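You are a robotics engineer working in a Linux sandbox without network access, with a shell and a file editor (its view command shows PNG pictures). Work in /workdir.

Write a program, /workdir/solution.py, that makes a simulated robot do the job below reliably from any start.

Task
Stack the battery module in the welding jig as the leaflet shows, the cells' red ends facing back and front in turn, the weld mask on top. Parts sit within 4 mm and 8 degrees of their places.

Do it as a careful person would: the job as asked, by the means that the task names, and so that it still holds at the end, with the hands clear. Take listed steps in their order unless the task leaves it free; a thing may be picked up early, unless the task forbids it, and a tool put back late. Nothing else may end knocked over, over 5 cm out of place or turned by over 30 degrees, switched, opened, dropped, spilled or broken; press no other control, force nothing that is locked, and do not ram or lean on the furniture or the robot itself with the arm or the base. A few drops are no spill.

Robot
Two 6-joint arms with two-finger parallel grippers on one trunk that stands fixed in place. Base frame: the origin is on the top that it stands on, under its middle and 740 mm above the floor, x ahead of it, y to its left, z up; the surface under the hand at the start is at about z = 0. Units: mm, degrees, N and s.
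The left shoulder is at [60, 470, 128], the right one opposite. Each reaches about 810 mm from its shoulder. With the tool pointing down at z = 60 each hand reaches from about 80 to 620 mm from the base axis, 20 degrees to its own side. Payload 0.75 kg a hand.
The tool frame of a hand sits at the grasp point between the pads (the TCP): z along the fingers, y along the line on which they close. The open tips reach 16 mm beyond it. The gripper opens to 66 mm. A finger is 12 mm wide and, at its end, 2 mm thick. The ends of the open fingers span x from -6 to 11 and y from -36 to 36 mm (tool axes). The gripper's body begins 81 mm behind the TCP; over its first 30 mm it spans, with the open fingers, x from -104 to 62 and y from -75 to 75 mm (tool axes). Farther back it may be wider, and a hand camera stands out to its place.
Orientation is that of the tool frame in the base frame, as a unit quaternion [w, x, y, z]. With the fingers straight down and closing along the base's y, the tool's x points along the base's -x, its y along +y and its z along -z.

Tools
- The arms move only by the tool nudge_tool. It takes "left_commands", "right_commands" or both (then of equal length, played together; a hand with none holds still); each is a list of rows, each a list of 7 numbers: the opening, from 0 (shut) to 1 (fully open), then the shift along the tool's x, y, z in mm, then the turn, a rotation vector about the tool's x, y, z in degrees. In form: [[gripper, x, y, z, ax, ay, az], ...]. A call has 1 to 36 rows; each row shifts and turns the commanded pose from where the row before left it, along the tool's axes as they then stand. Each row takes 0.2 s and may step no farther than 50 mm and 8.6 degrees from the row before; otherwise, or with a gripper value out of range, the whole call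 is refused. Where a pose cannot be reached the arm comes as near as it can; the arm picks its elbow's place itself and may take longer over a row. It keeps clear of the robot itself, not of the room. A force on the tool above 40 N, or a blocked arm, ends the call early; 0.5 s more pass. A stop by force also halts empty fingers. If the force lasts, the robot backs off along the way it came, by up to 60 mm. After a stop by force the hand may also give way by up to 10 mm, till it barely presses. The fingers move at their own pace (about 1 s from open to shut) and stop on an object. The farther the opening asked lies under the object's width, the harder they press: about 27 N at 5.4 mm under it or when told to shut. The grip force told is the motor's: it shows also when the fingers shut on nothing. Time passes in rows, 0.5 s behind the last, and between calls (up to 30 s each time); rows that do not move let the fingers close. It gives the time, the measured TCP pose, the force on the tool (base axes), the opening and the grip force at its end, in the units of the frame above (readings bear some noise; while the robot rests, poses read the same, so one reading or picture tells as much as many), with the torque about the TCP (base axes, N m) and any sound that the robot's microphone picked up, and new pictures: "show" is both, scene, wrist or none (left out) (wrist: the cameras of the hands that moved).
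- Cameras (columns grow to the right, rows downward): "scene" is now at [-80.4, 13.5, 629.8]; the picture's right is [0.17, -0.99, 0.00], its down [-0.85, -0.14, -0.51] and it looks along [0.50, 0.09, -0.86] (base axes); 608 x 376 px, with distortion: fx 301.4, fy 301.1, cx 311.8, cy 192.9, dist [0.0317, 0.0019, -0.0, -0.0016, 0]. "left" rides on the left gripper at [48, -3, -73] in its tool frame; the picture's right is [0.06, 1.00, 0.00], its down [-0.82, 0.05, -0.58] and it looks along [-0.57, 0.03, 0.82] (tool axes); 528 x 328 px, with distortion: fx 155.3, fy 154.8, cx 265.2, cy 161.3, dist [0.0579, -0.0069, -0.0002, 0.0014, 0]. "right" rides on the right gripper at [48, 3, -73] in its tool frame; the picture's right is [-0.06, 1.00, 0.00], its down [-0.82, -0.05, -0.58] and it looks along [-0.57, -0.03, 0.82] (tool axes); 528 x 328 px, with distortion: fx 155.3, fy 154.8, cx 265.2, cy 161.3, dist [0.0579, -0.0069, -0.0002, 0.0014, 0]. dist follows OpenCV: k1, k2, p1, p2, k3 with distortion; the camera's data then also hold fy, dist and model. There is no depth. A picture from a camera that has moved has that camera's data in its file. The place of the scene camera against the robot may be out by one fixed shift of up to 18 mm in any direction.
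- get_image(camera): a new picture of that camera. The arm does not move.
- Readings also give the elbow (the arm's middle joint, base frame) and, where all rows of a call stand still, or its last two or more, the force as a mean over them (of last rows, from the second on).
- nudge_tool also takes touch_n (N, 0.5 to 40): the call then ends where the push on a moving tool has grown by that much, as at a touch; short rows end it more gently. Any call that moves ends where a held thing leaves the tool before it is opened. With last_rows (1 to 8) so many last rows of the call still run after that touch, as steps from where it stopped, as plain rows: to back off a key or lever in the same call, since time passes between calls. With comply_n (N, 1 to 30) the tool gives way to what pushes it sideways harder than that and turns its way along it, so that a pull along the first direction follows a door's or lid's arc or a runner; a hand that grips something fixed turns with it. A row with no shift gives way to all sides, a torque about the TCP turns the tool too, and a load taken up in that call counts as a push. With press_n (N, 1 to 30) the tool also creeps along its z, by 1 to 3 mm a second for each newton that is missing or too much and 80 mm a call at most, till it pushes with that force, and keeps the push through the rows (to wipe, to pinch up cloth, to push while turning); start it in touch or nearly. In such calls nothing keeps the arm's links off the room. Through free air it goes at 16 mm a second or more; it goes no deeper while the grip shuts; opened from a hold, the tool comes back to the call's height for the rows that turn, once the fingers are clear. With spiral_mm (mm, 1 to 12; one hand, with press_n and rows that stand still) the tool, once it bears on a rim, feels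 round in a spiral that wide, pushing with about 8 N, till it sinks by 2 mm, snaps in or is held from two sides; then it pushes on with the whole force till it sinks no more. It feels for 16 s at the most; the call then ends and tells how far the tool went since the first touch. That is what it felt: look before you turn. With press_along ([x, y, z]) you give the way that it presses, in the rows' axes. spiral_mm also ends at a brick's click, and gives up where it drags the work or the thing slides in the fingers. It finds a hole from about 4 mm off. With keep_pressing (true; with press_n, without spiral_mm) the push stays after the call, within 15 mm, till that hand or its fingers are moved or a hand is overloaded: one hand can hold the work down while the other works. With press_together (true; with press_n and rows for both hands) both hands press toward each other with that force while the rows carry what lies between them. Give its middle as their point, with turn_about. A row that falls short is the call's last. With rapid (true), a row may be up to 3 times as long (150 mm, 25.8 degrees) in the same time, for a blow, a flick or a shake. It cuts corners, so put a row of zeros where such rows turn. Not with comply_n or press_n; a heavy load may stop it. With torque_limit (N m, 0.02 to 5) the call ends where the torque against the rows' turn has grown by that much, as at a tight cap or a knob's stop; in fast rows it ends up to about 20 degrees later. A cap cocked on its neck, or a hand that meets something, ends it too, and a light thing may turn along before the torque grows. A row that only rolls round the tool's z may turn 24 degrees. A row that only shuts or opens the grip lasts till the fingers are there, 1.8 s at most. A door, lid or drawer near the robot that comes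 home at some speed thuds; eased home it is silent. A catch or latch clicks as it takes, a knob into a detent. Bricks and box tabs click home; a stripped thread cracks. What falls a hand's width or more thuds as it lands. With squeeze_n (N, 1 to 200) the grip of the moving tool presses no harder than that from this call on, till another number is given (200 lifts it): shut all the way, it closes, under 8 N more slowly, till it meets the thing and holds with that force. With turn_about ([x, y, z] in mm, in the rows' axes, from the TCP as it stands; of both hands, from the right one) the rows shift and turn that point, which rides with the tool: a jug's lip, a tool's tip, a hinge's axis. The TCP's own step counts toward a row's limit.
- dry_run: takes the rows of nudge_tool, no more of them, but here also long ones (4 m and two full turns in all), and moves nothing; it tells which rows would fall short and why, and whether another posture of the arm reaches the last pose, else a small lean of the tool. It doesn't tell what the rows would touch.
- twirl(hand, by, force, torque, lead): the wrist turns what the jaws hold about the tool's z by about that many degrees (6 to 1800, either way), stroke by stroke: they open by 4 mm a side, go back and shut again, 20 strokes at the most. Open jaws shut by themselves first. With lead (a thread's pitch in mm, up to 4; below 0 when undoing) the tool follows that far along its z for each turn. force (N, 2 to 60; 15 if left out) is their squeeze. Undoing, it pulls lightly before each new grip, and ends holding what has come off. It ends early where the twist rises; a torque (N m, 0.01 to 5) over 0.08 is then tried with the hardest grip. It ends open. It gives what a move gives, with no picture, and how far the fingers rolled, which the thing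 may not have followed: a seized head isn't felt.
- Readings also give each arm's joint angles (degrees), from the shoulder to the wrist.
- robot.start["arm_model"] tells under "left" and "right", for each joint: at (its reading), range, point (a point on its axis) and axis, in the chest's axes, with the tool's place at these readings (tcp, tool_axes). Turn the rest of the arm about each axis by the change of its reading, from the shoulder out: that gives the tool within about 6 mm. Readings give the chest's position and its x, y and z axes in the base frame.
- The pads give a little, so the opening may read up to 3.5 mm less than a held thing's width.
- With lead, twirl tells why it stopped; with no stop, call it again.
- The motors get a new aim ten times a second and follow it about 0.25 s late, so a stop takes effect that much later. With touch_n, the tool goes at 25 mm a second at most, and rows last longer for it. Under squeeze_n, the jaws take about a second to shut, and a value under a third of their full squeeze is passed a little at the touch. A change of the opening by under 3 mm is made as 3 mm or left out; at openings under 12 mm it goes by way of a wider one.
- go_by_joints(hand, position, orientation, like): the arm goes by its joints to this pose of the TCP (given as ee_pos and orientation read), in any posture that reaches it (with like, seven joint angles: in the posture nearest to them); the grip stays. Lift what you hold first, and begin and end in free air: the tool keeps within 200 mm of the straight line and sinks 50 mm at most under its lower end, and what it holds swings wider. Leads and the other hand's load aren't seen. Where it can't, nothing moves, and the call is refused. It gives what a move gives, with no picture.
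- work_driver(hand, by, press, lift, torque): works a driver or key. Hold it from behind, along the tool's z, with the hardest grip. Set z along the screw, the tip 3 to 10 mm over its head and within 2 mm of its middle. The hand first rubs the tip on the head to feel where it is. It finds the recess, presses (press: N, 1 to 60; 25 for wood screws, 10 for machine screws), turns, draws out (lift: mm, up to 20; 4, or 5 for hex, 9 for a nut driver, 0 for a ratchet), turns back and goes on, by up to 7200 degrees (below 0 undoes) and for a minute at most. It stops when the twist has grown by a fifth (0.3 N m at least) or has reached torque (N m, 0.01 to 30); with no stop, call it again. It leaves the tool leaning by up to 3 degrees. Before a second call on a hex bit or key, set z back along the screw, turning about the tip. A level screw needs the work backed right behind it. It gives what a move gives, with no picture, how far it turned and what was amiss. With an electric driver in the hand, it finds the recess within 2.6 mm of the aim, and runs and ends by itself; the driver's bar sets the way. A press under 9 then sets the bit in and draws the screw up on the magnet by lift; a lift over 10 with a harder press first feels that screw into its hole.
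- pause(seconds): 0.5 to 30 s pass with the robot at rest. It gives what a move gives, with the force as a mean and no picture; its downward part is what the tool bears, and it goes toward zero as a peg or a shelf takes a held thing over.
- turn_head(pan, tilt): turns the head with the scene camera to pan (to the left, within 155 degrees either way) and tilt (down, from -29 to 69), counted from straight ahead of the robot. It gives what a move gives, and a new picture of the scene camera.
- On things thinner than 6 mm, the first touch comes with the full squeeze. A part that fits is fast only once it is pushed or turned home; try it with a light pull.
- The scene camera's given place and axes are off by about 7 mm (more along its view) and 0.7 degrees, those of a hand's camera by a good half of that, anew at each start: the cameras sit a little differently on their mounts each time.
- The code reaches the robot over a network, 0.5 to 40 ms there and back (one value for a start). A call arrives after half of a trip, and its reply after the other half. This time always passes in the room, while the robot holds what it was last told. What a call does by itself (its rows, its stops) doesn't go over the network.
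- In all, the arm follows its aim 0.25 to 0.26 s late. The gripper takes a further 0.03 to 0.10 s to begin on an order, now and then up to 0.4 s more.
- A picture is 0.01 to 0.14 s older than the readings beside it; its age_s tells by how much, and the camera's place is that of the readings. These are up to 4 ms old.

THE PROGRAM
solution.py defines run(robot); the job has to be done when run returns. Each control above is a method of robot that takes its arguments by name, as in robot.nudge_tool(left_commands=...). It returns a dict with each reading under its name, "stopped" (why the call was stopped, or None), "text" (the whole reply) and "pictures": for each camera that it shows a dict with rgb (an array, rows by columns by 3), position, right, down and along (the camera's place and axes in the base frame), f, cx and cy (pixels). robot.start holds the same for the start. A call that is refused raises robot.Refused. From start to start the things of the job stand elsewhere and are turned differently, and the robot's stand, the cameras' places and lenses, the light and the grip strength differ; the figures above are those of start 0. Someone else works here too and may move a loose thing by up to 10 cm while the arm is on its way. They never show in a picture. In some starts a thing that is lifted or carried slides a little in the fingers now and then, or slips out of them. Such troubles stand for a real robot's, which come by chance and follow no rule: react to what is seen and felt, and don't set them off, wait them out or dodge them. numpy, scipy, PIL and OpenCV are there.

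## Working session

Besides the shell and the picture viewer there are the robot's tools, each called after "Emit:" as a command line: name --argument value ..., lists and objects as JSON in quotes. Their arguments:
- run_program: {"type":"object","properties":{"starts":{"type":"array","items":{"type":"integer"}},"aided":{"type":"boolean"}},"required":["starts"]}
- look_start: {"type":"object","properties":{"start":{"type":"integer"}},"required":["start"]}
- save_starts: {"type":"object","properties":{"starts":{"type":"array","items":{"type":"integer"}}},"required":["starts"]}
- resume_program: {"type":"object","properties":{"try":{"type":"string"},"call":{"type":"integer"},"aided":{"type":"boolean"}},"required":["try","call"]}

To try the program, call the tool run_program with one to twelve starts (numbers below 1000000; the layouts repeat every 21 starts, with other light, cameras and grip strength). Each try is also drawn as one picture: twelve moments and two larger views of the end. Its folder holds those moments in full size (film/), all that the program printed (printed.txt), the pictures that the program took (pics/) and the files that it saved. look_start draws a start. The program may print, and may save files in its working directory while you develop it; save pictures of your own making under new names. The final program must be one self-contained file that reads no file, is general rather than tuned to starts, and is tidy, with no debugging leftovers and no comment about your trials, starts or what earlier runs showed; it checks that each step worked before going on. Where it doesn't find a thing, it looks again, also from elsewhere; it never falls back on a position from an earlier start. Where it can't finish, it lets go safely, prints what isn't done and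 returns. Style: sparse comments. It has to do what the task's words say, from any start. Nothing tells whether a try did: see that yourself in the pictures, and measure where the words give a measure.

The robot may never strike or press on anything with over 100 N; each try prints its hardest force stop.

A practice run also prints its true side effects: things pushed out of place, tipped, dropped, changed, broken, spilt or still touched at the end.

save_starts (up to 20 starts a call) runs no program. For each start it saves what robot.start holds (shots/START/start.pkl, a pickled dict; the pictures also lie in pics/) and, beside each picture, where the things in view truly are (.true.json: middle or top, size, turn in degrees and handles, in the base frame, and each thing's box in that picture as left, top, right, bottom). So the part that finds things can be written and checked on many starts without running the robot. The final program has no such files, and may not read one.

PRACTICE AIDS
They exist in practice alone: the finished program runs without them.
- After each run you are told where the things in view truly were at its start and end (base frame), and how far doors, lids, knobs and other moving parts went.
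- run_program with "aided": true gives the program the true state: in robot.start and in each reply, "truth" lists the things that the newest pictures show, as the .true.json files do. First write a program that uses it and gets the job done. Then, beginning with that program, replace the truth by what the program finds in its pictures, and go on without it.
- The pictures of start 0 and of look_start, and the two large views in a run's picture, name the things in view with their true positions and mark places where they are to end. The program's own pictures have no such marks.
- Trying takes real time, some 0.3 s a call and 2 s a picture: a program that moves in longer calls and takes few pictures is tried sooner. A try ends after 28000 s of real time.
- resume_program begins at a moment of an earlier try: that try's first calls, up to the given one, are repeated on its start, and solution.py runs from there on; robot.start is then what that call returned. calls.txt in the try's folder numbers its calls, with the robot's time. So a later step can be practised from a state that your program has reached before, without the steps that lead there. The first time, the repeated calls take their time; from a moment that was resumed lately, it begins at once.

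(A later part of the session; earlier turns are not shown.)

```bash
cd /workdir; cat src/g_world.py
```

```text
# ---------------------------------------------------------------- what is where

NOISE = spread([.15, .15, .25, .1, .1, .08])
SURE = np.zeros((6, 6))
ROUGH = [8, 8, .5, .2, .2, 4]
LINKS = ('link', 'black link', 'red link')
NO_KNOB = [(x, y, 15, 'orange', 1) for x in (-4, 0, 4) for y in (-2, 2)]


def swung(angle, pads=PADS):
    return pads @ pose(R=rot([0, angle, 0])) @ inv(pads)


def shifted(near, pads, doubt):
    """The fit of a held thing that has moved down, along the pads or round them, if that explains the picture much better."""
    moves = [(down, 0, 0) for down in range(-6, 19, 4)] + [(0, along, 0) for along in (-6, -3, 3, 6)]
    moves += [(down, 0, swing) for down in (-5, 0) for swing in (-15, -10, -5, 5, 10, 15)]
    if near.score < near.shape.need:
        moves += itertools.product(range(-8, 29, 4), range(-12, 13, 3), range(-18, 19, 6))
    ahead = pads[:3, 0] * [1, 1, 0]
    guesses = [near.guess @ swung(swing, pads) @ pose(along * ahead - [0, 0, down]) for down, along, swing in moves]
    fit = hunt(near.view, near.shape, guesses, near.prior + doubt, near.others, Fit.evidence)
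    gain = .15 if near.shape in [SHAPES[kind] for kind in LINKS] else .04
    if fit and fit.score > max(near.score + gain, .4) and fit.evidence() > near.evidence() + .07 * near.seen:
        return fit


class Thing:
    """Its pose is kept in the frame of the arm that holds it, else of the base it rests in, else of the robot."""

    def __init__(self, kind, base=None):
        self.kind, self.shape = kind, SHAPES[kind]
        self.holder, self.base, self.place, self.haunts, self.tried = None, base, None, [], []
        self.lost = self.done = self.handled = False


class World:
    def __init__(self, robot):
        self.belief = Belief()
        self.arms = [Arm(robot, hand, self.belief) for hand in ('left', 'right')]
        self.head = Head(robot, self.belief)
        self.things, self.area = [], None
        self.stand = self.add('stand', np.eye(4), np.zeros(6))

    def add(self, kind, T=None, sigmas=ROUGH, base=None):
        thing = Thing(kind, base)
        self.things.append(thing)
        self.locate(thing, np.eye(4) if T is None else T, sigmas, base)
        thing.lost = T is None
        return thing

    def locate(self, thing, T, sigmas, base=None):
        thing.base, thing.lost = base, False
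        self.belief.set(thing, T, spread(sigmas))

    def lay(self, thing, T):
        """Takes a thing to lie on the table at about this pose."""
        self.locate(thing, T, np.zeros(6))
        self.belief.loosen(thing, spread([2, 2, .5, .3, .3, 2], pose(R=T[:3, :3].T)))

    def known(self):
        return [t for t in self.things if not t.lost and not (t.base and t.base.lost)]

    def where(self, thing):
        T = self.belief[thing]
        return thing.holder.tool() @ T if thing.holder else self.belief[thing.base] @ T if thing.base else T

    def in_the_way(self, view, thing, T):
        """The other things that may hide a thing at pose T in the camera's frame, in that frame."""
        def extent(shape, pose_):
            X = apply(pose_, shape.corners.reshape(-1, 3))
            return (X[:, :2] / np.maximum(X[:, 2:], 1)).min(0), (X[:, :2] / np.maximum(X[:, 2:], 1)).max(0)
        low, high = extent(thing.shape, T)
        found = []
        for other in self.things:
            if other is not thing and other.kind != 'table' and (other in self.known() or other.base is thing):
                To = T @ self.belief[other] if other.base is thing else inv(view.T) @ self.where(other)
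                a, b = extent(other.shape, To)
                if (a < high + .1).all() and (b > low - .1).all():
                    found.append((other.shape, To))
        return found

    def match(self, view, thing, doubt=SURE, shape=None):
        """The fit of a thing where it is expected, with some added doubt."""
        belief, source, own = self.belief, view.source, thing.holder is view.source
        C, terms = (belief[source.mount], [(source.mount, np.eye(6))]) if own else source.camera(view)
        T = inv(C) @ (belief[thing] if own else self.where(thing))
        terms = [(key, -adjoint(inv(T)) @ block) for key, block in terms]
        terms += thing.holder.sway(thing.holder.q, thing) if thing.holder and not own else [(thing, np.eye(6))]
        H = belief.matrix(terms + ([(thing.base, adjoint(inv(belief[thing])))] if thing.base else []))
        others = () if shape else self.in_the_way(view, thing, T)
        return H, Fit(view, shape or thing.shape, T, H @ belief.cov @ H.T + doubt + NOISE, others)

    def see(self, view, thing, need=None, doubt=SURE, shape=None):
        """Whether the thing is where it is expected; if so, all estimates learn from it."""
        H, fit = self.match(view, thing, doubt, shape)
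        note_fit(view, thing, fit)  #dev
        if fit.score < (need or thing.shape.need) or fit.seen < 8:
            return False
        # An empty seat has much the same edges as a link, but shows the carrier in place of the knob.
        if thing.base and thing.kind in LINKS and likeness(view, NO_KNOB, view.T @ fit.T) > .6:
            return False
        self.belief.loosen(thing, doubt)
        self.belief.update(H, fit.prior, untwist(inv(fit.guess) @ fit.T), fit.cov)
        view.T = view.source.camera(view)[0]
        return True

    def see_either(self, view, thing, doubt, wide):
        """The same, but with the wide doubt where that explains the picture much better."""
        near, far = (self.match(view, thing, d)[1] for d in (doubt, wide))
        return self.see(view, thing, doubt=wide if far.evidence() > near.evidence() + .07 * near.seen else doubt)

    def mistaken(self, view, thing):
        """Mends the estimate, and says so, if a part fits the picture better turned round or shifted by a pitch of its holes."""
        fit, shape = self.match(view, thing)[1], thing.shape
        moves = [(pose([0, y, 0]), .05) for y in shape.repeats if y] + [(pose(yaw=180), .02)] * (shape.period == 360)
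        gains = [Fit(view, shape, fit.T @ move, fit.prior, fit.others, wide=False).score - fit.score - margin for move, margin in moves]
        if max(gains, default=0) > 0:
            note('  mistaken', thing.kind, fit.score, np.array(gains) * 100)  #dev
            self.locate(thing, self.belief[thing] @ moves[np.argmax(gains)][0], [1, 1, .5, .5, .5, 1], thing.base)
            return True

    def see_held(self, views, thing):
        """Sees how a thing sits in the fingers, allowing that it has slid or swung round the pads."""
        held = self.belief[thing]
        pads = inv(held) @ PADS
        steady, loose = spread([.3, .05, .3, .05, .4, .1], pads), spread([.7, .2, 1.3, .3, 1.5, .3], pads)
        nears = [self.match(view, thing, steady)[1] for view in views]
        moves = []
        for near, far in ((near, shifted(near, pads, loose)) for near in nears):
            if far:
                move = inv(near.guess) @ far.T
                others = [Fit(n.view, n.shape, n.guess @ move, n.prior + loose / 2, n.others).evidence() - n.evidence() for n in nears if n is not near]
                moves.append((far.evidence() - near.evidence() + sum(others) - .05 * sum(n.seen for n in nears), move))
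                note('  shifted', thing.kind, near.view.source.hand, near.score, far.score, untwist(inv(pads) @ move @ pads), others, moves[-1][0])  #dev
        gain, move = max(moves, key=lambda m: m[0], default=(0, None))
        if gain > 0:
            self.belief.set(thing, held @ move, spread([1, .4, 1, .6, 1.2, .6], inv(held @ move) @ PADS))
        return any([self.see(view, thing, thing.shape.need - .07, steady / len(views)) for view in views])

    def see_fingers(self, view):
        fingers = Thing('stand')
        fingers.holder = view.source
        self.belief.set(fingers, np.eye(4), np.zeros((6, 6)))
        hidden, view.hidden = view.hidden, np.zeros_like(view.hidden)
        found = self.see(view, fingers, .4, shape=finger_shape(view.width))
        view.hidden = hidden
        return found

    def uncovered(self, view, things):
        """Where the picture shows none of these things."""
        cover = np.zeros((view.h, view.w), np.uint8)
        for thing in (t for t in things if t.kind != 'table'):
            for box in apply(inv(view.T) @ self.where(thing), thing.shape.corners):
                X = np.concatenate([np.linspace(box[a], box[a | bit], 8) for a in range(8) for bit in (1, 2, 4) if not a & bit])
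                X = X[X[:, 2] > 10]
                if len(X) > 2:
                    cv2.fillConvexPoly(cover, cv2.convexHull(np.round(view.project(X)).astype(np.int32)), 1)
        return 1 - np.maximum(cv2.dilate(cover, np.ones((5, 5))), view.hidden).astype(np.float32)

    def relief(self):
        """A function that tells how far sets of points must and may be raised to rest on the table or on the known things."""
        heights, corner, pitch = np.zeros((500, 400), np.float32), np.array([-200, -750]), 3
        for box in sorted((box for t in self.known() for box in apply(self.where(t), t.shape.corners)), key=lambda box: box[:, 2].max()):
            cv2.fillConvexPoly(heights, cv2.convexHull(np.round((box[:, :2] - corner) / pitch).astype(np.int32)), box[:, 2].max())
        bounds = np.maximum(cv2.erode(heights, np.ones((3, 3))) - 15, 0), cv2.dilate(heights, np.ones((7, 7))) + 3
        return lambda X: [(View.sample(bound, (X[..., :2] - corner) / pitch) - X[..., 2]).max(1) for bound in bounds]

    def marks(self, thing):
        """The coloured marks of a thing; of a holder, with the parts that are still in it."""
        inside = [self.belief[t][:2, 3] for t in self.things if t.base is thing]
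        return [m for m in thing.shape.marks if not thing.shape.holds or m[2] <= thing.shape.top
                or any(abs(m[1] - y) < 16 and abs(m[0] - x) < 45 for x, y in inside)]

    def tumble(self, views, thing, area=None):
        """The likeliest pose of a lost part, which may lie in any way, and its score."""
        def within(view, area, height, margin):
            x, y, _ = view.on_level(np.argwhere(np.ones((view.h, view.w)))[:, ::-1], height).T.reshape(3, view.h, view.w)
            return (x > area[0] - margin) * (x < area[1] + margin) * (y > area[2] - margin) * (y < area[3] + margin)

        maps = []
        for view in views:
            # A colour counts for the thing unless something else may have it, and its lack counts unless something may hide it.
            own = self.uncovered(view, [t for t in self.known() if t.kind in (thing.kind, 'stand', 'leaflet', 'mask')])
            own *= within(view, self.area, 0, 15) * within(view, area or self.area, 40, 50)
            bare = self.uncovered(view, [t for t in self.known() if t.shape.top > 35])
            frame = np.pad(np.ones((view.h - 2, view.w - 2)), 1)
            maps.append({name: cv2.GaussianBlur(view.tint(name) * own - (1 - view.tint(name)) * bare, (0, 0), 1.5) * frame
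                         for name in {patch[2] for patch in thing.shape.skin}})
        self.maps = maps  #dev
        return tumble(views, maps, thing.shape, self.relief())

    def leads(self, view, thing, area=None, count=1):
        """Where on the table the picture suggests a lost thing, with scores."""
        if not thing.shape.marks:
            return [self.tumble([view], thing, area)]
        yaws = range(0, thing.shape.period, 15 if thing.kind in LINKS else 4)
        return sweep(view, self.marks(thing), area or self.area, yaws, self.uncovered(view, self.known()), count)

    def confirm(self, view, thing, T):
        """Takes a lost thing as found if a hand's picture shows its edges and colours near pose T."""
        turns = (-24, -12, 0, 12, 24) if thing.kind in LINKS else (0,)
        found = []
        for k, rest in enumerate(thing.shape.rests if thing.handled else thing.shape.rests[:1]):
            guesses = [inv(view.T) @ T @ pose(yaw=turn + back) @ rest for turn in turns for back in (0, 180)[:1 + (k > 0)]]
            doubt = spread([4, 4, 1.5, .5, .5, 4], inv(rest))
            fit = hunt(view, thing.shape, guesses, doubt, self.in_the_way(view, thing, inv(view.T) @ T @ rest))
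            if fit and fit.seen > 50:
                note('  confirm', thing.kind, k, fit.score, fit.seen, likeness(view, self.marks(thing), flat(view.T @ fit.T @ inv(rest), 0)), untwist(view.T @ fit.T @ inv(rest)))  #dev
                found.append((fit.score, flat(view.T @ fit.T @ inv(rest), 0), rest))
        score, T, rest = max(found, key=lambda f: f[0], default=(0, T, None))
        if score < .42 or likeness(view, self.marks(thing), T) < (.35 if upright(rest) else .15):
            return False
        self.lay(thing, T @ rest)
        thing.lost = not self.see(view, thing, .36)
        return not thing.lost


class Room:
    """The boxes that a hand and its load must keep clear of."""

    def __init__(self, world, without=(), extra=()):
        shapes = [*((t.shape, world.where(t)) for t in world.known() if not t.holder and t not in without), *extra]
        frames = np.array([T @ pose(box.mean(0)) for shape, T in shapes for box in shape.boxes])
        self.half = np.concatenate([shape.boxes[:, 1] - shape.boxes[:, 0] for shape, _ in shapes]) / 2
        self.centre, self.axes, self.size = frames[:, :3, 3], frames[:, :3, :3], norm(self.half, 1)

    def clearance(self, T, balls, floor=True):
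        X = apply(T, balls[:, :3])
        low, high = X.min(0) - 45, X.max(0) + 45
        near = norm(self.centre - np.clip(self.centre, low, high), 1) < self.size
        gap = (X[:, 2] - balls[:, 3]).min() if floor else 40.0
        if near.any():
            axes = self.axes[near].transpose(2, 0, 1)
            local = (axes @ X.T - (axes * self.centre[near]).sum(2, keepdims=True)).astype(np.float32)
            d = np.abs(local) - self.half[near].T[:, :, None].astype(np.float32)
            gap = min(gap, (np.sqrt((np.maximum(d, 0) ** 2).sum(0)) + np.minimum(d.max(0), 0) - balls[:, 3]).min())
        return min(gap, 40.0)


def shape_balls(shape, T=np.eye(4)):
    """Points all over a shape at pose T."""
    X = [np.stack(np.meshgrid(*(np.linspace(a, b, int((b - a) / 12) + 2) for a, b in box.T)), -1).reshape(-1, 3) for box in shape.boxes]
    X = apply(T, np.concatenate(X))
    return np.c_[X, np.zeros(len(X))]


def route(arm, goal, clearance, barred):
    """A short way in joint space from the arm's place to the goal that keeps well clear of everything, or None."""
    error = arm.error(goal)

    def gap(q):
        return clearance(arm.chain.fk(q + error))

    nodes, least = [arm.q, goal], min(7, gap(arm.q) - 1.5, gap(goal) - 1.5)
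    for q in (arm.q, goal):
        T = arm.tool(q)
        inward = np.r_[arm.shoulder[:2] - T[:2, 3], 0]
        shifts = [(0, 0, z) for z in (40, 90, 150)] + [(x, 0, z) for x in (-90, 90) for z in (10, 70)]
        shifts += [inward / norm(inward) * r + [0, 0, z] for r, z in ((40, 40), (70, 0), (70, 90), (140, 60), (140, 140), (-70, 90))]
        nodes += [n for n in (arm.joints_for(pose(s) @ T, q) for s in shifts) if n is not None]
        nodes.append(np.array([q[0], -5, 74, 0, 111, q[5]]))
    random = np.random.default_rng(0)

    def freedom(q):
        return gap(q) + .1 * arm.chain.fk(q)[2, 3]

    def climb(q):
        """Small random steps out of a narrow place."""
        for step in random.normal(size=(250, 6)) * [3, 3, 4, 2, 4, 4]:
            if arm.chain.allows(q + step) and min(gap(q + step), gap(q + step / 2)) > least and freedom(q + step) > freedom(q):
                q = q + step
                yield q

    for _ in range(3):
        way = shortest(nodes, [arm.chain.fk(q)[:3, 3] for q in nodes], gap, least, barred)
        if way:
            return way
        nodes += [*list(climb(arm.q))[:40:2], *list(climb(goal))[:40:2]]


def shortest(nodes, places, gap, least, barred):
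    """The cheapest way from the first node to the second, with a toll on narrow gaps."""
    def length(i, j):
        return max(norm(places[i] - places[j]), 2.5 * np.abs(nodes[i] - nodes[j]).max())

    def toll(i, j):
        n, total = int(length(i, j) / 12) + 1, 0.0
        for k in sorted(range(1, n + 1), key=lambda k: (k * .618) % 1):
            room = gap(nodes[i] + (nodes[j] - nodes[i]) * k / n)
            if room < least:
                return np.inf
            total += max(0, 30 - room) ** 2 / 6
        return np.inf if barred(np.linspace(nodes[i], nodes[j], min(n, 30) + 1)[1:]).any() else total

    queue, came = [(0.0, 0.0, 0, 0, True)], {}
    while queue:
        guess, cost, i, j, checked = heapq.heappop(queue)
        if j in came or guess == np.inf:
            continue
        if not checked:
            extra = toll(i, j)
            heapq.heappush(queue, (guess + extra, cost + extra, i, j, True))
            continue
        came[j] = i
        if j == 1:
            way = [1]
            while came[way[-1]]:
                way.append(came[way[-1]])
            return [nodes[k] for k in reversed(way)]
        for k in set(range(len(nodes))) - set(came):
            c = cost + length(j, k) + 15
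            heapq.heappush(queue, (c + length(k, 1), c, j, k, False))
```

```bash
cd /workdir; cat src/d_models.py src/b_shape.py
```

```text
# ---------------------------------------------------------------- the things of the job
# Each is modelled as it lies in the jig: x to the back, y to the left, z up from its underside.

PITCH, PIN_Y, STUD_X = 32.3, 113.05, 18.0
FLOOR, WALL_TOP, POST_TOP, PIN_TOP = 12.0, 70.6, 120.0, 160.0
TABLE_HALF = 605.0
BAYS = PITCH * np.arange(2.5, -3, -1)
SLOTS = PITCH * np.arange(2, -3, -1)
TRAY_SPOTS = [(x, y) for x in (-52, 52) for y in (-62, 0, 62)]
RACK_SPOTS = [(0, y) for y in (-72, -36, 0, 36, 72)]
DOWN = np.diag([-1.0, 1, -1])
TIPS = np.array([5, 0, 16.0])
PADS = pose(TIPS - [0, 0, 4])


class Grip:
    """A way to hold a shape: the tool's pose T in its frame, and the fingers' openings.

    A skew grip, for tight spots, comes in rolled and turned, at the pose `approach`, and lets the closing fingers turn the part.
    A rescue grip is for a part that has fallen over."""

    def __init__(self, T, cost, thick, gap, release, roll=0, yaw=0, rescue=False):
        tips = pose(apply(T, TIPS))
        self.T, self.approach = T, tips @ pose(R=rot([0, 0, yaw]) @ T[:3, :3] @ rot([roll, 0, 0])) @ pose(-TIPS)
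        self.skew, self.rescue, self.lean = np.hypot(roll, yaw), rescue, tilt_of(T @ pose(R=DOWN))
        self.cost, self.rise = cost + abs(roll) / 3 + abs(yaw) / 6, 12 if self.skew else 30
        self.least, self.most, self.gap, self.release = max(thick - 4.5, .6), thick + 2 + self.skew / 4, gap, release

    def way_in(self, T):
        """For a part at pose T: the tool's pose, and the direction it comes from in the base and in the part's frame."""
        if not self.rescue:
            return flat(T) @ self.approach, UP, UP
        tool = T @ self.approach
        up = unit(UP - tool[2, 1] * tool[:3, 1])
        return tool, up, up @ T[:3, :3]


def grips(closing, tips, leans, spots=(0,), cost=0, **details):
    return [Grip(pose([0, spot, tips + 5 * abs(np.sin(lean * RAD))], rot([0, 0, closing + flip]) @ rot([0, -lean, 0]) @ DOWN) @ pose(-TIPS),
                 cost + abs(lean) / 8 + abs(spot) / 20, **details) for lean in leans for flip in (0, 180) for spot in spots]


def rescue_grips(closing, spots, beyond, cost=0, **details):
    """Grips from all round a closing axis (0 for x, 1 for y, 2 for z), with the fingertips so far beyond a spot."""
    y = np.eye(3)[closing]
    z = np.roll(y, 1)
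    ways = []
    for angle, flip, spot, reach in itertools.product(range(0, 360, 15), (0, 180), spots, beyond):
        T = pose(spot, rot(angle * y) @ np.c_[np.cross(y, z), y, z] @ rot([0, 0, flip])) @ pose(reach * UP - TIPS)
        lean = tilt_of(T @ pose(R=DOWN))
        ways.append(Grip(T, cost + min(lean / 30, 3) ** 2 - (reach - max(beyond)) / 3, rescue=True, **details))
    return ways


def link_grips():
    along, across = dict(thick=10, gap=24, release=16), dict(thick=14.8, gap=26, release=20, cost=4)
    ways = grips(0, 5, range(-30, 31, 10), **along) + grips(90, 7, range(-30, 31, 10), **across)
    for roll, yaw in itertools.product(range(-21, 22, 7), range(-30, 31, 10)):
        if roll or yaw:
            skew = dict(leans=range(-35, 56, 5), roll=roll, yaw=yaw)
            ways += grips(0, 5 + abs(roll) / 6, **along, **skew) + grips(90, 7 + abs(roll) / 22, **across, **skew)
    ways += rescue_grips(1, [(0, 0, 9), (0, 0, 11)], (0, 2), **along) + rescue_grips(0, [(0, 0, 7.5)], (0, 2), **across)
    ways += rescue_grips(2, [(0, 0, 7.5)], (0, 2), **across) + rescue_grips(1, [(0, 0, 1)], (1, 4, 7), 2, thick=48, gap=60, release=56)
    return sorted(ways, key=lambda grip: grip.cost)


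LINK_GRIPS = link_grips()


def jig_shape():
    s = Shape()
    inner, slot, groove, post = 28.9, 2.25, 33.8, 96.3
    s.block(-54.4, 54.4, -150, 150, 0, FLOOR, step=5, bevel=.8)
    for e in (-1, 1):
        s.block(-40, 40, e * post, e * 125.5, FLOOR, POST_TOP, step=4, bevel=.8)
        s.rod(0, e * PIN_Y, POST_TOP + 3, PIN_TOP - 7, 3.95, DARK)
        s.solid(-2.8, 2.8, e * PIN_Y - 2.8, e * PIN_Y + 2.8, POST_TOP, PIN_TOP)
        s.line((e * 40, -post, WALL_TOP), (e * 40, post, WALL_TOP), (e, 0, 1), step=4)
        s.solid(e * groove, e * 40, -post, post, FLOOR, WALL_TOP)
        s.line((-inner, e * post, FLOOR), (inner, e * post, FLOOR), (0, e, 0), BRIGHT, step=4)
        for y0, y1 in zip([*(SLOTS + slot), -post], [post, *(SLOTS - slot)]):
            s.solid(e * inner, e * 40, y0, y1, FLOOR, WALL_TOP)
            s.line((e * inner, y0, WALL_TOP), (e * inner, y1, WALL_TOP), (-e, 0, 1))
        for y in SLOTS:
            for o in (-1, 1):
                a = (e * inner, y + o * slot, WALL_TOP)
                s.line(a, (e * groove, *a[1:]), (0, -o, 0), BRIGHT, trim=1.2)
                s.line(a, (*a[:2], FLOOR + 8), (0, -o, 0), BRIGHT, step=5)
            s.line((e * groove, y - slot, WALL_TOP), (e * groove, y + slot, WALL_TOP), (-e, 0, 0), BRIGHT)
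    return s.done()


def plate_shape():
    s = Shape(2.5)
    s.solid(-33, 33, -1.5, 1.5, 0, 102)
    for e in (-1, 1):
        for o in (-1, 1):
            s.line((e * 33, o * 1.5, 0), (e * 33, o * 1.5, 102), (e, o, 0), bevel=.5)
            s.line((-33, o * 1.5, 51 + 51 * e), (33, o * 1.5, 51 + 51 * e), (0, o, e), bevel=.5)
            s.line((e * 33, -.3, 51 + 51 * o), (e * 33, .3, 51 + 51 * o), (e, 0, o), WARM if o < 0 else ANY, weight=6)
    s.paint(lambda x, y, z: ('yellow', True))
    openings = dict(leans=(0, 10, 20, -10), thick=3, gap=20, release=13)
    ways = grips(0, 69, **openings) + grips(0, 80, cost=3, **openings)
    ways += rescue_grips(1, [(0, 0, 96)], (6, 14, 24), thick=3, gap=14, release=13)
    return s.done(period=180, need=.36, grips=ways)


def cell_shape():
    s = Shape()
    s.block(-28, 28, -13.8, 13.8, 0, 108.6, foot=True, bevel=2, trim=3)
    s.rect(10, 26.1, -11.75, 11.75, 108.8, RED)
    for x in (-STUD_X, STUD_X):
        s.ring(x, 0, 113.2, 6.6, BRIGHT, n=18)
        s.solid(x - 2.2, x + 2.2, -2.2, 2.2, 108, 120)
    s.ring(0, 0, 109, 4.1, BRIGHT, n=10)
    s.paint(lambda x, y, z: ('blue', True) if z < 80 or abs(y) > 13 else ('red', True) if x > 10 else ('blue', False))
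    openings = dict(leans=(0, 10, 18), spots=(-1.5, 1.5), thick=56, gap=66, release=66)
    ways = [g for tips, cost in ((77, 0), (83, 2), (90, 4)) for g in grips(90, tips, cost=cost, **openings)]
    wide, narrow = dict(thick=56, gap=66, release=66), dict(thick=27.6, gap=42, release=38)
    for z, cost in ((65, 0), (85, 0), (45, 0), (25, 4), (98, 4)):
        ways += rescue_grips(0, [(0, 0, z)], (3, 9), cost, **wide) + rescue_grips(1, [(0, 0, z)], (-12, 3, 12), cost, **narrow)
    return s.done(grips=ways, lies=[(90, 0, 0), (0, 90, 0)])


def carrier_shape():
    s = Shape()
    s.solid(-30, 30, -124.6, 124.6, 0, 3)
    s.rect(-30, 30, -124.6, 124.6, 3, WARM, step=5)
    s.block(-5.1, 5.1, -102, 102, 3, 12.8, step=6)
    for e in (-1, 1):
        s.ring(0, e * PIN_Y, 3, 4.2, WARM, True, 10)
        s.ring(-STUD_X, e * PIN_Y, 4, 6.7, WARM, True, 12)
        s.block(8.5, 28.1, e * 103.7, e * 122.5, 3, 7.6, DARK if e > 0 else RED)
        s.mark((14, 22), (e * 109, e * 117), 7, 'dark' if e > 0 else 'red', .15)
        for y in BAYS:
            s.ring(e * STUD_X, y, 3, 8.25, WARM, True)
    for k, y in enumerate(SLOTS):
        e = 1 if k % 2 else -1
        s.block(e * 5.1, e * 29.3, y - 1.1, y + 1.1, 3, 9.2)
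    s.mark((-22, 0, 22), (-97, *SLOTS, 97), 4, 'orange', .7)
    s.mark((-39, 39), np.linspace(-110, 110, 6), 3, 'orange', -.5)
    s.mark((-15, 15), (-134, 134), 3, 'orange', -.3)
    s.paint(lambda x, y, z: ('orange', True))
    openings = dict(thick=10.2, gap=24, release=16.5)
    ways = grips(90, 5.5, (0, 10, 20, 28, -10, -20), (-14, 14), **openings)
    return s.done(grips=ways + rescue_grips(0, [(0, y, 7.5) for y in (-14, 14)], [0], **openings), repeats=SLOTS)


def mask_shape():
    s = Shape()
    s.solid(-29.2, 29.2, -124.6, 124.6, 16.4, 20.4)
    s.rect(-29.2, 29.2, -124.6, 124.6, 20.4, WARM, step=5)
    s.block(-6.7, 6.7, -29.5, 29.5, 20.4, 43.5, DARK, bevel=2)
    for e in (-1, 1):
        s.ring(0, e * PIN_Y, 20.4, 3.9, WARM, True, 10)
        s.solid(e * 12, e * 24, -87, 87, 0, 16.4)
        for y in BAYS:
            s.ring(e * STUD_X, y, 20.4, 4.05, WARM, True, 10)
    s.mark((-22, 0, 22), (-117, -97, -65, 65, 97, 117), 20.4, 'yellow', .8)
    s.mark([0], (-20, 0, 20), 40, 'dark', .2)
    s.mark((-39, 39), np.linspace(-110, 110, 6), 20.4, 'yellow', -.5)
    s.mark((-15, 15), (-134, 134), 20.4, 'yellow', -.3)
    s.paint(lambda x, y, z: ('yellow', abs(x) > 7 or abs(y) > 30))
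    openings = dict(thick=13.4, gap=36, release=26)
    ways = grips(90, 26, (0, 10, 20, 28, -10, -20), (0, -12, 12), **openings)
    return s.done(period=180, need=.38, grips=ways + rescue_grips(0, [(0, 0, 30)], [2], **openings), repeats=SLOTS)


def link_shape(knob=None):
    s = Shape(1.5)
    s.solid(-7.4, 7.4, -24, 24, 0, 2)
    s.rect(-7.4, 7.4, -24, 24, 1.8, trim=1)
    s.rect(-6.8, 6.8, -23.4, 23.4, 0, trim=1)
    s.block(-7.4, 7.4, -5, 5, 2, 15, {'dark': DARK, 'red': RED, None: ANY}[knob], trim=1, bevel=.5)
    for e in (-1, 1):
        s.ring(0, e * PITCH / 2, 1.8, 4.25, hole=True)
        s.ring(0, e * PITCH / 2, .2, 4.25, hole=True)
    if knob:
        s.mark((-5, 5), (-21, -11, 11, 21), 2, 'orange', .7)
        s.mark((-3, 3), [0], 12, knob, .5)
        s.mark((-22, 22), (-16, 16), 2, 'orange', -.8)
        s.mark([0], (-36, 36), 2, 'orange', -.4)
    else:
        s.mark((-4, 4), (-19, -10, 10, 19), 2, 'busy', .7)
        s.mark((-4, 4), [0], 10, 'busy', .3)
        s.mark((-26, 26), (-20, 0, 20), 2, 'busy', -.5)
        s.mark((-6, 6), (-50, -38, 38, 50), 2, 'busy', -.7)
        s.mark([0], (-10, 0, 10), 4, 'orange', -1)
    return s.done(period=180, need=.3, grips=LINK_GRIPS, lies=[(0, 90, 0), (0, 180, 0), (145.6, 0, 0)])


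def tray_shape():
    s = Shape(5)
    s.block(-92, 92, -92, 92, 0, 20, DARK, foot=True, bevel=1)
    s.mark((-85, 0, 85), (-85, 85), 18, 'dark', .3)
    s.mark((-102, 102), (-70, 0, 70), 10, 'dark', -.2)
    s.mark((-70, 0, 70), (-102, 102), 10, 'dark', -.2)
    for x, y in TRAY_SPOTS:
        s.mark((x - 18, x + 18), [y], 45, 'blue', .08)
        s.mark((x + 13, x + 23), (y - 9, y + 9), 113, 'red', .1)
    return s.done(holds=('cell', TRAY_SPOTS, 5))


def rack_shape():
    s = Shape(4)
    s.block(-40, 40, -92, 92, 0, 30, DARK, foot=True, bevel=.5)
    s.mark((-36, 36), (-86, -54, -18, 18, 54, 86), 12, 'dark', .3)
    s.mark((-50, 50), (-70, 0, 70), 5, 'dark', -.2)
    s.mark((-25, 25), (-102, 102), 5, 'dark', -.2)
    for x, y in RACK_SPOTS:
        s.mark((-28, 0, 28), [y], 103, 'yellow', .1)
        s.mark((-28, 28), [y], 40, 'yellow', .06)
        s.mark((-42, 42), [y], 112, 'yellow', -.05)
    return s.done(period=180, holds=('plate', RACK_SPOTS, 6))


def leaflet_shape():
    s = Shape(10)
    s.line((0, -211.5, 5), (0, 211.5, 5), (-1, 0, 0), BRIGHT)
    s.line((151.5, -211.5, 266), (151.5, 211.5, 266), (0, 0, 1), BRIGHT)
    for e in (-1, 1):
        s.line((0, e * 211.5, 5), (151.5, e * 211.5, 266), (0, e, 0), BRIGHT)
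    for z in range(0, 280, 20):
        s.solid(.577 * z - 4, 220, -220, 220, z, z + 20)
    return s.done(hollow=True)


def table_shape():
    """The table from the middle of its back edge, with the wall behind it and limits to both sides."""
    s = Shape(12)
    s.solid(-15, 200, -900, 900, 0, 900)
    for e in (-1, 1):
        s.line((0, e * 260, 0), (0, e * 590, 0), (1, 0, 0), BRIGHT)
        s.line((0, e * TABLE_HALF, 0), (-380, e * TABLE_HALF, 0), (0, e, 0), BRIGHT)
        s.solid(-900, 0, e * (TABLE_HALF + 130), e * 900, 0, 900)
    return s.done(hollow=True)


def stand_shape():
    s = Shape()
    drums = [(0, 0, 49, 38), (0, 0, 32, 100)] + [(60, y, r, z) for y in (-470, 470) for r, z in ((110, 12), (66, 80), (50, 160))]
    for x, y, r, z in drums:
        for a, b in ((r, .42 * r), (.42 * r, r), (.76 * r, .76 * r)):
            s.solid(x - a, x + a, y - b, y + b, 0, z)
    for z in range(100, 500, 80):
        s.solid(-.2 * z - 10, 36 - .2 * z, -18, 18, z, z + 80)
    for y in (-470, 470):
        s.solid(-150, 60, y - 55, y + 55, 0, 80)
    return s.done()


def foot_gap(X):
    """How far points are sideways from the foot of the nearer arm. It overhangs the table, so flat parts may lie under it."""
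    return np.hypot(X[:, 0] - 60, np.abs(X[:, 1]) - 470) - 118


SHAPES = {'jig': jig_shape(), 'plate': plate_shape(), 'cell': cell_shape(), 'carrier': carrier_shape(), 'mask': mask_shape(),
          'link': link_shape(), 'black link': link_shape('dark'), 'red link': link_shape('red'),
          'tray': tray_shape(), 'rack': rack_shape(), 'leaflet': leaflet_shape(), 'table': table_shape(), 'stand': stand_shape()}


# ---------------------------------------------------------------- shapes

ANY, BRIGHT, DARK, WARM, RED = range(5)
CHANNEL = np.array([[0, 0, 0], [.4, .4, .2], [-.4, -.4, -.2], [.7, .4, -1.1], [1.2, -1.2, 0]], np.float32)


class Shape:
    """A rigid model: edge samples and coloured marks to look for, and solid boxes that hide and block."""

    def __init__(self, step=3.0):
        self.step = step
        self.rows, self.solids, self.marks, self.skin = [], [], [], []

    def count(self, n):
        return int(n) + 2

    def line(self, a, b, out=(0, 0, 0), kind=ANY, trim=1.5, step=None, weight=1.0, bevel=0.0):
        a, b = np.array(a, float), np.array(b, float)
        length = norm(b - a)
        t = (b - a) / length
        trim = min(trim, length / 3)
        for s in np.linspace(trim, length - trim, self.count((length - 2 * trim) / (step or self.step))):
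            self.rows.append([*(a + s * t), *t, *out, kind, weight, bevel])

    def ring(self, x, y, z, r, kind=ANY, hole=False, n=14, weight=1.0):
        side = -1 if hole else 1
        for a in (np.arange(n) + .5) * 2 * np.pi / n:
            c, s = np.cos(a), np.sin(a)
            self.rows.append([x + r * c, y + r * s, z, -s, c, 0, side * c, side * s, 0, kind, weight, 0])

    def rect(self, x0, x1, y0, y1, z, kind=ANY, up=0, **kw):
        for x, o in ((x0, -1), (x1, 1)):
            self.line((x, y0, z), (x, y1, z), (o, 0, up), kind, **kw)
        for y, o in ((y0, -1), (y1, 1)):
            self.line((x0, y, z), (x1, y, z), (0, o, up), kind, **kw)

    def rod(self, x, y, z0, z1, r, kind=ANY):
        for z in np.linspace(z0, z1, self.count((z1 - z0) / self.step)):
            for side in (-r, r):
                self.rows.append([x, y, z, 0, 0, 1, 0, 0, 0, kind, 1, side])

    def solid(self, x0, x1, y0, y1, z0, z1):
        self.solids.append([[min(x0, x1), min(y0, y1), z0], [max(x0, x1), max(y0, y1), z1]])

    def block(self, x0, x1, y0, y1, z0, z1, kind=ANY, foot=False, **kw):
        (x0, x1), (y0, y1) = sorted((x0, x1)), sorted((y0, y1))
        self.solid(x0, x1, y0, y1, z0, z1)
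        self.rect(x0, x1, y0, y1, z1, kind, 1, **kw)
        if foot:
            self.rect(x0, x1, y0, y1, z0, kind, -1, **kw)
        if z1 - z0 > 8:
            for x, ox in ((x0, -1), (x1, 1)):
                for y, oy in ((y0, -1), (y1, 1)):
                    self.line((x, y, z0), (x, y, z1), (ox, oy, 0), kind, **kw)

    def mark(self, xs, ys, z, tint, weight):
        """Points that show this tint (or, with a weight below 0, do not)."""
        self.marks += [(x, y, z, tint, weight / (len(xs) * len(ys))) for x in xs for y in ys]

    def paint(self, colour):
        """Covers the first box with patches, seen from its middle; `colour` gives the tint of a place and whether it shows."""
        low, high = np.array(self.solids[0])
        size, self.middle = high - low, (low + high) / 2
        for axis, side in itertools.product(range(3), (-1, 1)):
            normal, counts = side * np.eye(3)[axis], np.where(np.arange(3) == axis, 1, np.ceil(size / 14)).astype(int)
            for cell in np.ndindex(*counts):
                point = ((np.array(cell) + .5) / counts - .5 + normal / 2) * size
                self.skin.append((point, normal * np.prod(size / counts) / size[axis], *colour(*point + self.middle)))

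    def resting(self, turn):
        """The pose in which the shape, turned so, lies on the table with its middle over the origin."""
        X = self.corners.reshape(-1, 3) @ rot(turn).T
        return pose(-np.r_[(X.min(0) + X.max(0))[:2] / 2, X[:, 2].min()], rot(turn))

    def toppled(self, T):
        """The pose in which the shape comes to lie if it tips over from pose T."""
        axis = np.abs(T[2, :3]).argmax()
        up = T[:3, axis] * np.sign(T[2, axis])
        rest = self.resting(rotvec(rot(np.cross(up, UP) / np.sinc(np.arccos(min(up[2], 1)) / np.pi) / RAD) @ T[:3, :3]))
        return pose(apply(T, self.corners.mean((0, 1))) * [1, 1, 0]) @ rest

    def done(self, period=360, grips=(), holds=None, hollow=False, need=.42, lies=(), repeats=()):
        r = np.array(self.rows, float).reshape(-1, 12)
        self.point, self.along, self.out = r[:, :3], r[:, 3:6], r[:, 6:9]
        self.kind, self.weight, self.radius = r[:, 9].astype(int), r[:, 10], r[:, 11]
        self.boxes = np.array(self.solids, float).reshape(-1, 2, 3)
        self.corners = np.stack([self.boxes[:, list(c), [0, 1, 2]] for c in np.ndindex(2, 2, 2)], 1)
        x, y, self.top = self.boxes[:, 1].max(0, initial=0)
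        self.foot = np.array([(a, b, 0) for a in (-x, x) for b in (-y, y)])
        self.rests = [np.eye(4), *map(self.resting, lies)]
        self.repeats = repeats
        self.period, self.grips, self.holds, self.hollow, self.need = period, grips, holds, hollow, need
        return self


def blocked(eye, X, boxes, grow=-0.25):
    """Which of the sight lines from eye to X pass through one of the boxes."""
    if not len(boxes) or not len(X):
        return np.zeros(len(X), bool)
    d = X - eye
    k = (1 / np.where(np.abs(d) < 1e-6, 1e-6, d))[:, None]
    a, b = (boxes[:, 0] - grow - eye) * k, (boxes[:, 1] + grow - eye) * k
    near, far = np.minimum(a, b).max(2), np.maximum(a, b).min(2)
    return ((near < far) & (far > 0) & (near < 1)).any(1)
```

```bash
cd /workdir; cp -r src /tmp/src_039; cat dev/ed.py; cat src/c_view.py
```

```text
def sub(f,a,b,n=1):
    f='/workdir/src/'+f.removesuffix('.py')+'.py' if '/' not in f else f
    s=open(f).read(); assert a in s,(f,a); open(f,'w').write(s.replace(a,b) if n==0 else s.replace(a,b,n))
def cut(f,a,b,new=''):
    f='/workdir/src/'+f.removesuffix('.py')+'.py' if '/' not in f else f
    s=open(f).read(); i=s.index(a); j=s.index(b,i) if b else len(s); open(f,'w').write(s[:i]+new+s[j:])


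# ---------------------------------------------------------------- pictures

class View:
    """One picture; T is the camera's pose as far as it is known."""

    def __init__(self, pic):
        self.f = np.array([pic['f'], pic.get('fy', pic['f'])])
        self.c = np.array([pic['cx'], pic['cy']])
        self.dist = np.array(pic.get('dist', [0] * 5), float)
        self.T = pose(pic['position'], rigid(np.array([pic['right'], pic['down'], pic['along']]).T))
        rgb = np.asarray(pic['rgb'], np.float32)
        self.h, self.w = rgb.shape[:2]
        self.hidden, self.mount, self.width = np.zeros((self.h, self.w), np.uint8), np.eye(4), 0.0
        px = rgb[::3, ::3].reshape(-1, 3)
        level = px.mean(1)
        grey = px[(level > np.percentile(level, 55)) & (level < 240) & (np.ptp(px, axis=1) < .3 * level)]
        self.rgb = rgb * (160 / np.maximum(np.median(grey if len(grey) > 50 else px, axis=0), 20)).astype(np.float32)
        smooth = cv2.GaussianBlur(self.rgb, (0, 0), .6)
        self.gx = cv2.Scharr(smooth, -1, 1, 0) / 32
        self.gy = cv2.Scharr(smooth, -1, 0, 1) / 32
        self.tints = None

    def project(self, X):
        z = np.maximum(X[..., 2], 1e-3)
        x, y = np.clip(X[..., 0] / z, -2.4, 2.4), np.clip(X[..., 1] / z, -2.4, 2.4)
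        k1, k2, p1, p2, k3 = self.dist
        r = x * x + y * y
        s = np.minimum(r, 5.0)
        g = 1 + s * (k1 + s * (k2 + s * k3))
        return np.stack([x * g + 2 * p1 * x * y + p2 * (r + 2 * x * x),
                         y * g + p1 * (r + 2 * y * y) + 2 * p2 * x * y], -1) * self.f + self.c

    def pixels(self, X):
        return self.project(apply(inv(self.T), X))

    def rays(self, uv):
        uv = np.asarray(uv, float).reshape(-1, 2)
        d = np.c_[(uv - self.c) / self.f, np.ones(len(uv))]
        for _ in range(12):
            d[:, :2] += .85 * (uv - self.project(d)) / self.f
        return d @ self.T[:3, :3].T

    def on_level(self, uv, z):
        d = self.rays(uv)
        return self.T[:3, 3] + d * ((z - self.T[2, 3]) / np.minimum(d[:, 2], -1e-3))[:, None]

    def between_fingers(self, C):
        X = apply(self.mount, C)
        return (np.abs(X[:, 1]) < self.width / 2 + .9) & (X[:, 2] < 8)

    def inside(self, uv, in_front=False):
        u, v = uv[..., 0], uv[..., 1]
        ok = (u > 3) & (v > 3) & (u < self.w - 4) & (v < self.h - 4)
        return ok & (in_front | (self.hidden[np.where(ok, v + .5, 0).astype(int), np.where(ok, u + .5, 0).astype(int)] == 0))

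    @staticmethod
    def sample(image, uv):
        m = np.ascontiguousarray(uv.reshape(len(uv), -1, 2), np.float32)
        out = cv2.remap(image, m, None, cv2.INTER_LINEAR, borderMode=cv2.BORDER_REPLICATE)
        return out.reshape(uv.shape[:-1] + image.shape[2:])

    def tint(self, name):
        """How much each pixel shows of a tint, from 0 to 1."""
        if self.tints is None:
            r, g, b = cv2.split(cv2.GaussianBlur(self.rgb, (0, 0), .6))
            grey, green = (r + g + b) / 3, (g - b) / (np.abs(r - b) + 3)
            warm = ramp((r - b) / (r + 25), .17, .33)
            level = cv2.medianBlur(np.clip(grey, 0, 255).astype(np.uint8), 11).astype(np.float32)
            rough = cv2.GaussianBlur(np.abs(grey - level) / (level + 30), (0, 0), 1.2)
            calm = max(np.percentile(rough, 30), .004)
            self.tints = {
                'blue': ramp((b - r) / (b + 25), .12, .3), 'yellow': warm * ramp(green, .52, .64),
                'orange': warm * ramp(green, .62, .52) * ramp(green, .06, .18), 'red': warm * ramp(green, .24, .1),
                'dark': ramp(np.maximum(r, b), 115, 80), 'busy': ramp(rough, 2.5 * calm, 2.5 * calm + .025)}
        return self.tints[name]


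class Edges:
    """The edge samples of a shape that a view shows when the shape has pose T in the camera's frame."""

    def __init__(self, view, shape, T, others=(), idx=None):
        self.view = view
        eye = inv(T)[:3, 3]
        sight = eye - shape.point
        side = np.cross(shape.along, sight)
        side /= norm(side, 1)[:, None] + 1e-9
        side *= np.sign((side * shape.out).sum(1) + 1e-6 * shape.radius + 1e-9)[:, None]
        crease = ((shape.out * sight > 0).sum(1) > 1) & (np.abs(shape.out).sum(1) > 1.9)
        out = np.where(crease[:, None], shape.out * .71, side)
        X = shape.point + (out - shape.out) * np.abs(shape.radius)[:, None]
        C = apply(T, X)
        uv = view.project(C)
        if idx is None:
            idx = np.flatnonzero((C[:, 2] > 8) & view.inside(uv, view.between_fingers(C)))
            if not shape.hollow:
                idx = idx[~blocked(eye, (X + .9 * shape.out * shape.radius[:, None])[idx], shape.boxes)]
            for other, To in others:
                back = inv(To)
                idx = idx[~blocked(back[:3, 3], apply(back, C[idx]), other.boxes, .3)]
        X, C, uv, out = X[idx], C[idx], uv[idx], out[idx]
        D = np.stack([(view.project(C + .05 * T[:3, i]) - uv) / .05 for i in range(3)], -1)
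        t = np.einsum('nij,nj->ni', D, shape.along[idx])
        stretch = norm(t, 1) + 1e-9
        n = np.c_[t[:, 1], -t[:, 0]] / stretch[:, None]
        n *= np.where(np.einsum('ni,nij,nj->n', n, D, out) < 0, -1, 1)[:, None]
        self.kind = np.where(crease[idx], ANY, shape.kind[idx])
        self.weight = shape.weight[idx] * np.minimum(1, stretch * shape.step / 2.5) * np.where(crease[idx], .4, 1)
        self.J2 = np.concatenate([D, np.cross(X[:, None], D) * RAD], 2)
        self.J = np.einsum('ni,nij->nj', n, self.J2)
        self.idx, self.X, self.uv, self.n = idx, X, uv, n

    def response(self, uv, keep=slice(None)):
        """Strength of the expected edge at uv (samples by places by 2)."""
        n, kind = self.n[keep].astype(np.float32), self.kind[keep]
        gx, gy = View.sample(self.view.gx, uv), View.sample(self.view.gy, uv)
        nx, ny = n[:, 0, None, None], n[:, 1, None, None]
        across, beside = gx * nx + gy * ny, gx * ny - gy * nx
        w = CHANNEL[kind][:, None]
        free = (kind == ANY)[:, None]
        a = np.where(free, np.sqrt((across ** 2).mean(2)), -(across * w).sum(2))
        b = np.where(free, np.sqrt((beside ** 2).mean(2)), np.abs((beside * w).sum(2)))
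        return np.maximum(a, 0), b

    def match(self, reach):
        """Offset along each normal to the likeliest edge, and how sure it is."""
        s = np.arange(-np.ceil(reach.max() + 1), np.ceil(reach.max() + 1) + .1, .5)
        a, b = self.response(self.uv[:, None] + s[None, :, None] * self.n[:, None])
        a = cv2.GaussianBlur(a.astype(np.float32), (5, 1), .8)
        mid = a[:, 1:-1]
        good = np.maximum(mid - .8 * b[:, 1:-1] - 1, 0)
        sure = good / (good + 4) * ((mid > a[:, :-2]) & (mid >= a[:, 2:]))
        k = (sure * np.exp(-2 * (s[1:-1] / reach[:, None]) ** 2)).argmax(1)
        i = np.arange(len(k))
        lo, top, hi = a[i, k], a[i, k + 1], a[i, k + 2]
        d = s[k + 1] + .25 * np.clip((hi - lo) / np.maximum(2 * top - lo - hi, 1e-6), -1, 1)
        return d, sure[i, k] * (np.abs(d) < reach)


def seeds(view, shape, guess, prior, others=(), count=4):
    """The best poses on a grid over the prior, with their scores."""
    e = Edges(view, shape, guess, others)
    if len(e.uv) < 8:
        return []
    keep = np.unique(np.linspace(0, len(e.uv) - 1, 220).astype(int))
    L = np.linalg.cholesky(prior + 1e-8 * np.eye(6))
    _, sv, V = np.linalg.svd((e.J2[keep] @ L).reshape(-1, 6) / np.sqrt(len(keep)), full_matrices=False)
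    pitch = 1.3
    while np.prod(2 * np.floor(2.8 * sv / pitch) + 1) > 8000:
        pitch *= 1.1
    axes = [np.arange(-m, m + 1) * pitch / s for m, s in zip(np.floor(2.8 * sv / pitch), np.maximum(sv, 1e-6))]
    grid = np.stack(np.meshgrid(*axes, indexing='ij'), -1).reshape(-1, 6)
    grid = grid[norm(grid, 1) < 3.3]
    x = grid @ V @ L.T
    shift = np.moveaxis(e.J2[keep] @ x.T, 1, 2).astype(np.float32)
    a, b = e.response(e.uv[keep, None] + shift, keep)
    good = np.maximum(a - .8 * b - 1, 0)
    score = e.weight[keep] @ (good / (good + 4)) / e.weight[keep].sum() - .004 * (grid ** 2).sum(1)
    found = []
    while len(found) < count and score.max() > -1:
        k = score.argmax()
        found.append((score[k], guess @ twist(x[k])))
        score[np.sqrt(((shift - shift[:, k:k + 1]) ** 2).sum(2).mean(0)) < 2.2 * pitch] = -1
    return found


class Fit:
    """Pose T of a shape in the camera's frame, refined on its edges from a guess with covariance `prior`."""

    def __init__(self, view, shape, guess, prior, others=(), wide=True):
        self.view, self.shape, self.guess, self.others = view, shape, guess, others
        self.prior = prior + 1e-8 * np.eye(6)
        self.T, self.cov, self.score, self.seen = guess, self.prior, 0.0, 0.0
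        starts = [T for _, T in seeds(view, shape, guess, prior, others)] if wide else [guess]
        tried = [t for t in map(self.refine, starts) if t]
        if tried:
            _, self.T, self.cov, self.score, self.seen, self.edges, self.offset = max(tried, key=lambda t: t[0])

    def evidence(self):
        return (self.score - .25) * self.seen

    def refine(self, T):
        info = np.linalg.inv(self.prior)
        for reach in (4.0, 3.0, 2.2, 1.8, 1.5, 1.5):
            e = Edges(self.view, self.shape, T, self.others, None if reach in (4.0, 1.8) else idx)
            idx = e.idx
            if len(idx) < 8:
                return None
            d, sure = e.match(np.full(len(idx), reach))
            x0, x = untwist(inv(self.guess) @ T), np.zeros(6)
            for _ in range(3):
                w = e.weight * sure / (1 + ((d - e.J @ x) / (.3 * reach)) ** 2)
                w *= min(1, 150 / (w.sum() + 1e-6)) / .7 ** 2
                H = e.J.T @ (e.J * w[:, None]) + info
                x = np.linalg.solve(H, e.J.T @ (w * d) - info @ x0)
            T = T @ twist(x)
        r = d - e.J @ x
        seen = e.weight.sum()
        score = (e.weight * sure * np.exp(-.5 * (r / .6) ** 2)).sum() / seen
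        return score - .003 * (x0 @ info @ x0), T, np.linalg.inv(H), score, seen, e, np.where(sure > .2, r, np.nan)


def hunt(view, shape, guesses, prior, others=(), merit=lambda fit: fit.score * min(1, fit.seen / 30)):
    """The best fit around any of several guesses."""
    found = sorted((s for T in guesses for s in seeds(view, shape, T, prior, others, 2)), key=lambda s: -s[0])
    fits = [Fit(view, shape, T, prior, others, wide=False) for _, T in found[:8]]
    return max(fits, key=merit, default=None)


def likeness(view, marks, T):
    """How well the colours agree with the marks of a shape at pose T: 1 at best."""
    uv = view.pixels(apply(T, [m[:3] for m in marks]))
    shown = [(m[4], View.sample(view.tint(m[3]), p[None])[0]) for m, p, ok in zip(marks, uv, view.inside(uv)) if ok]
    return sum(w * tint for w, tint in shown) / max(sum(w for w, _ in shown if w > 0), .1)


def coverage(view, maps, shape, p, R):
    """For many poses of a shape's middle: the solid angle over which its skin's colours are borne out, and the whole."""
    point, normal, tint, shows = (np.array(column) for column in zip(*shape.skin))
    turns = (view.T[:3, :3].T @ R).transpose(0, 2, 1)
    C = point @ turns + apply(inv(view.T), p)[:, None]
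    area = np.maximum(-(normal @ turns * C).sum(2), 0) / norm(C, 2) ** 3
    uv = view.project(C)
    found = sum(View.sample(maps[name], uv) * (tint == name) for name in maps)
    return (area * np.where(shows, found, -np.maximum(found, 0))).sum(1), (area * shows).sum(1) + 1e-6


def tumble(views, maps, shape, relief, count=3000):
    """The score and pose in which a shape's skin best covers its colours, resting on the relief in any way but head down."""
    random = np.random.default_rng(0)
    flips = np.array([np.diag(d) for d in ((1, 1, 1), (-1, -1, 1), (1, -1, -1), (-1, 1, -1))])
    hull = np.concatenate([shape.corners.reshape(-1, 3) - shape.middle, [patch[0] for patch in shape.skin[::2]]])

    def scores(p, R):
        return sum(np.array(coverage(view, m, shape, p, R)) for view, m in zip(views, maps))

    spots = np.argwhere(maps[0][shape.skin[0][2]] > .5)[:, ::-1]
    if len(spots) < 40:
        return 0.0, np.eye(4)
    p = views[0].on_level(random.choice(spots, count), random.uniform(0, 110, count))
    R = Rotation.from_quat(random.normal(size=(count, 4))).as_matrix()
    for size in np.geomspace(25, .7, 18):
        R[R[:, 2, 2] < -.4] *= [1, -1, -1]
        p[:, 2] += np.clip(0, *relief(p[:, None] + hull @ R.transpose(0, 2, 1)))
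        best = np.argsort(-scores(p, R)[0])[:count // 10].repeat(10)
        step = random.normal(size=(count, 6)) * size * (np.arange(count) % 10 > 0)[:, None]
        flip = flips[random.integers(4, size=count) * (np.arange(count) % 10 > 7)]
        p, R = p[best] + .6 * step[:, :3], R[best] @ flip @ Rotation.from_rotvec(step[:, 3:] * RAD).as_matrix()
    agree, whole = scores(p[:1].repeat(4, 0), R[0] @ flips)
    k = np.argmax(agree / whole + .001 * (R[0] @ flips)[:, 2, 2])
    return agree[k] / whole[k], pose(p[0], R[0] @ flips[k]) @ pose(-shape.middle)


def sweep(view, marks, area, yaws, free=1, count=1, pitch=3.0):
    """Poses on the table, in the area (x0, x1, y0, y1), at which the colours agree best with the marks, with their scores."""
    pad = int(max(np.hypot(*m[:2]) for m in marks) / pitch) + 2
    xs, ys = (np.arange(a - pad * pitch, b + (pad + 1) * pitch, pitch) for a, b in (area[:2], area[2:]))
    nx, ny = len(xs) - 2 * pad, len(ys) - 2 * pad
    layers = {}
    for z in {m[2] for m in marks}:
        C = apply(inv(view.T), np.stack(np.meshgrid(xs, ys, [z], indexing='ij'), -1)[:, :, 0])
        uv = view.project(C)
        shown = view.inside(uv) & (C[..., 2] > 10)
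        for tint in {m[3] for m in marks if m[2] == z}:
            layers[z, tint] = View.sample(view.tint(tint) * free, uv) * shown
    best, turn = np.full((nx, ny), -9, np.float32), np.zeros((nx, ny))
    for yaw in yaws:
        total = np.zeros((nx, ny), np.float32)
        shifts = np.round(apply(pose(yaw=yaw), [m[:3] for m in marks])[:, :2] / pitch).astype(int) + pad
        for (i, j), (_, _, z, tint, weight) in zip(shifts, marks):
            total += np.float32(weight) * layers[z, tint][i:i + nx, j:j + ny]
        turn[total > best] = yaw
        best = np.maximum(best, total)
    found, r, full = [], int(30 / pitch), sum(m[4] for m in marks if m[4] > 0)
    for _ in range(count):
        i, j = np.unravel_index(best.argmax(), best.shape)
        found.append((float(best[i, j]) / full, pose([xs[i + pad], ys[j + pad], 0], yaw=turn[i, j])))
        best[max(i - r, 0):i + r + 1, max(j - r, 0):j + r + 1] = -9
    return found
```

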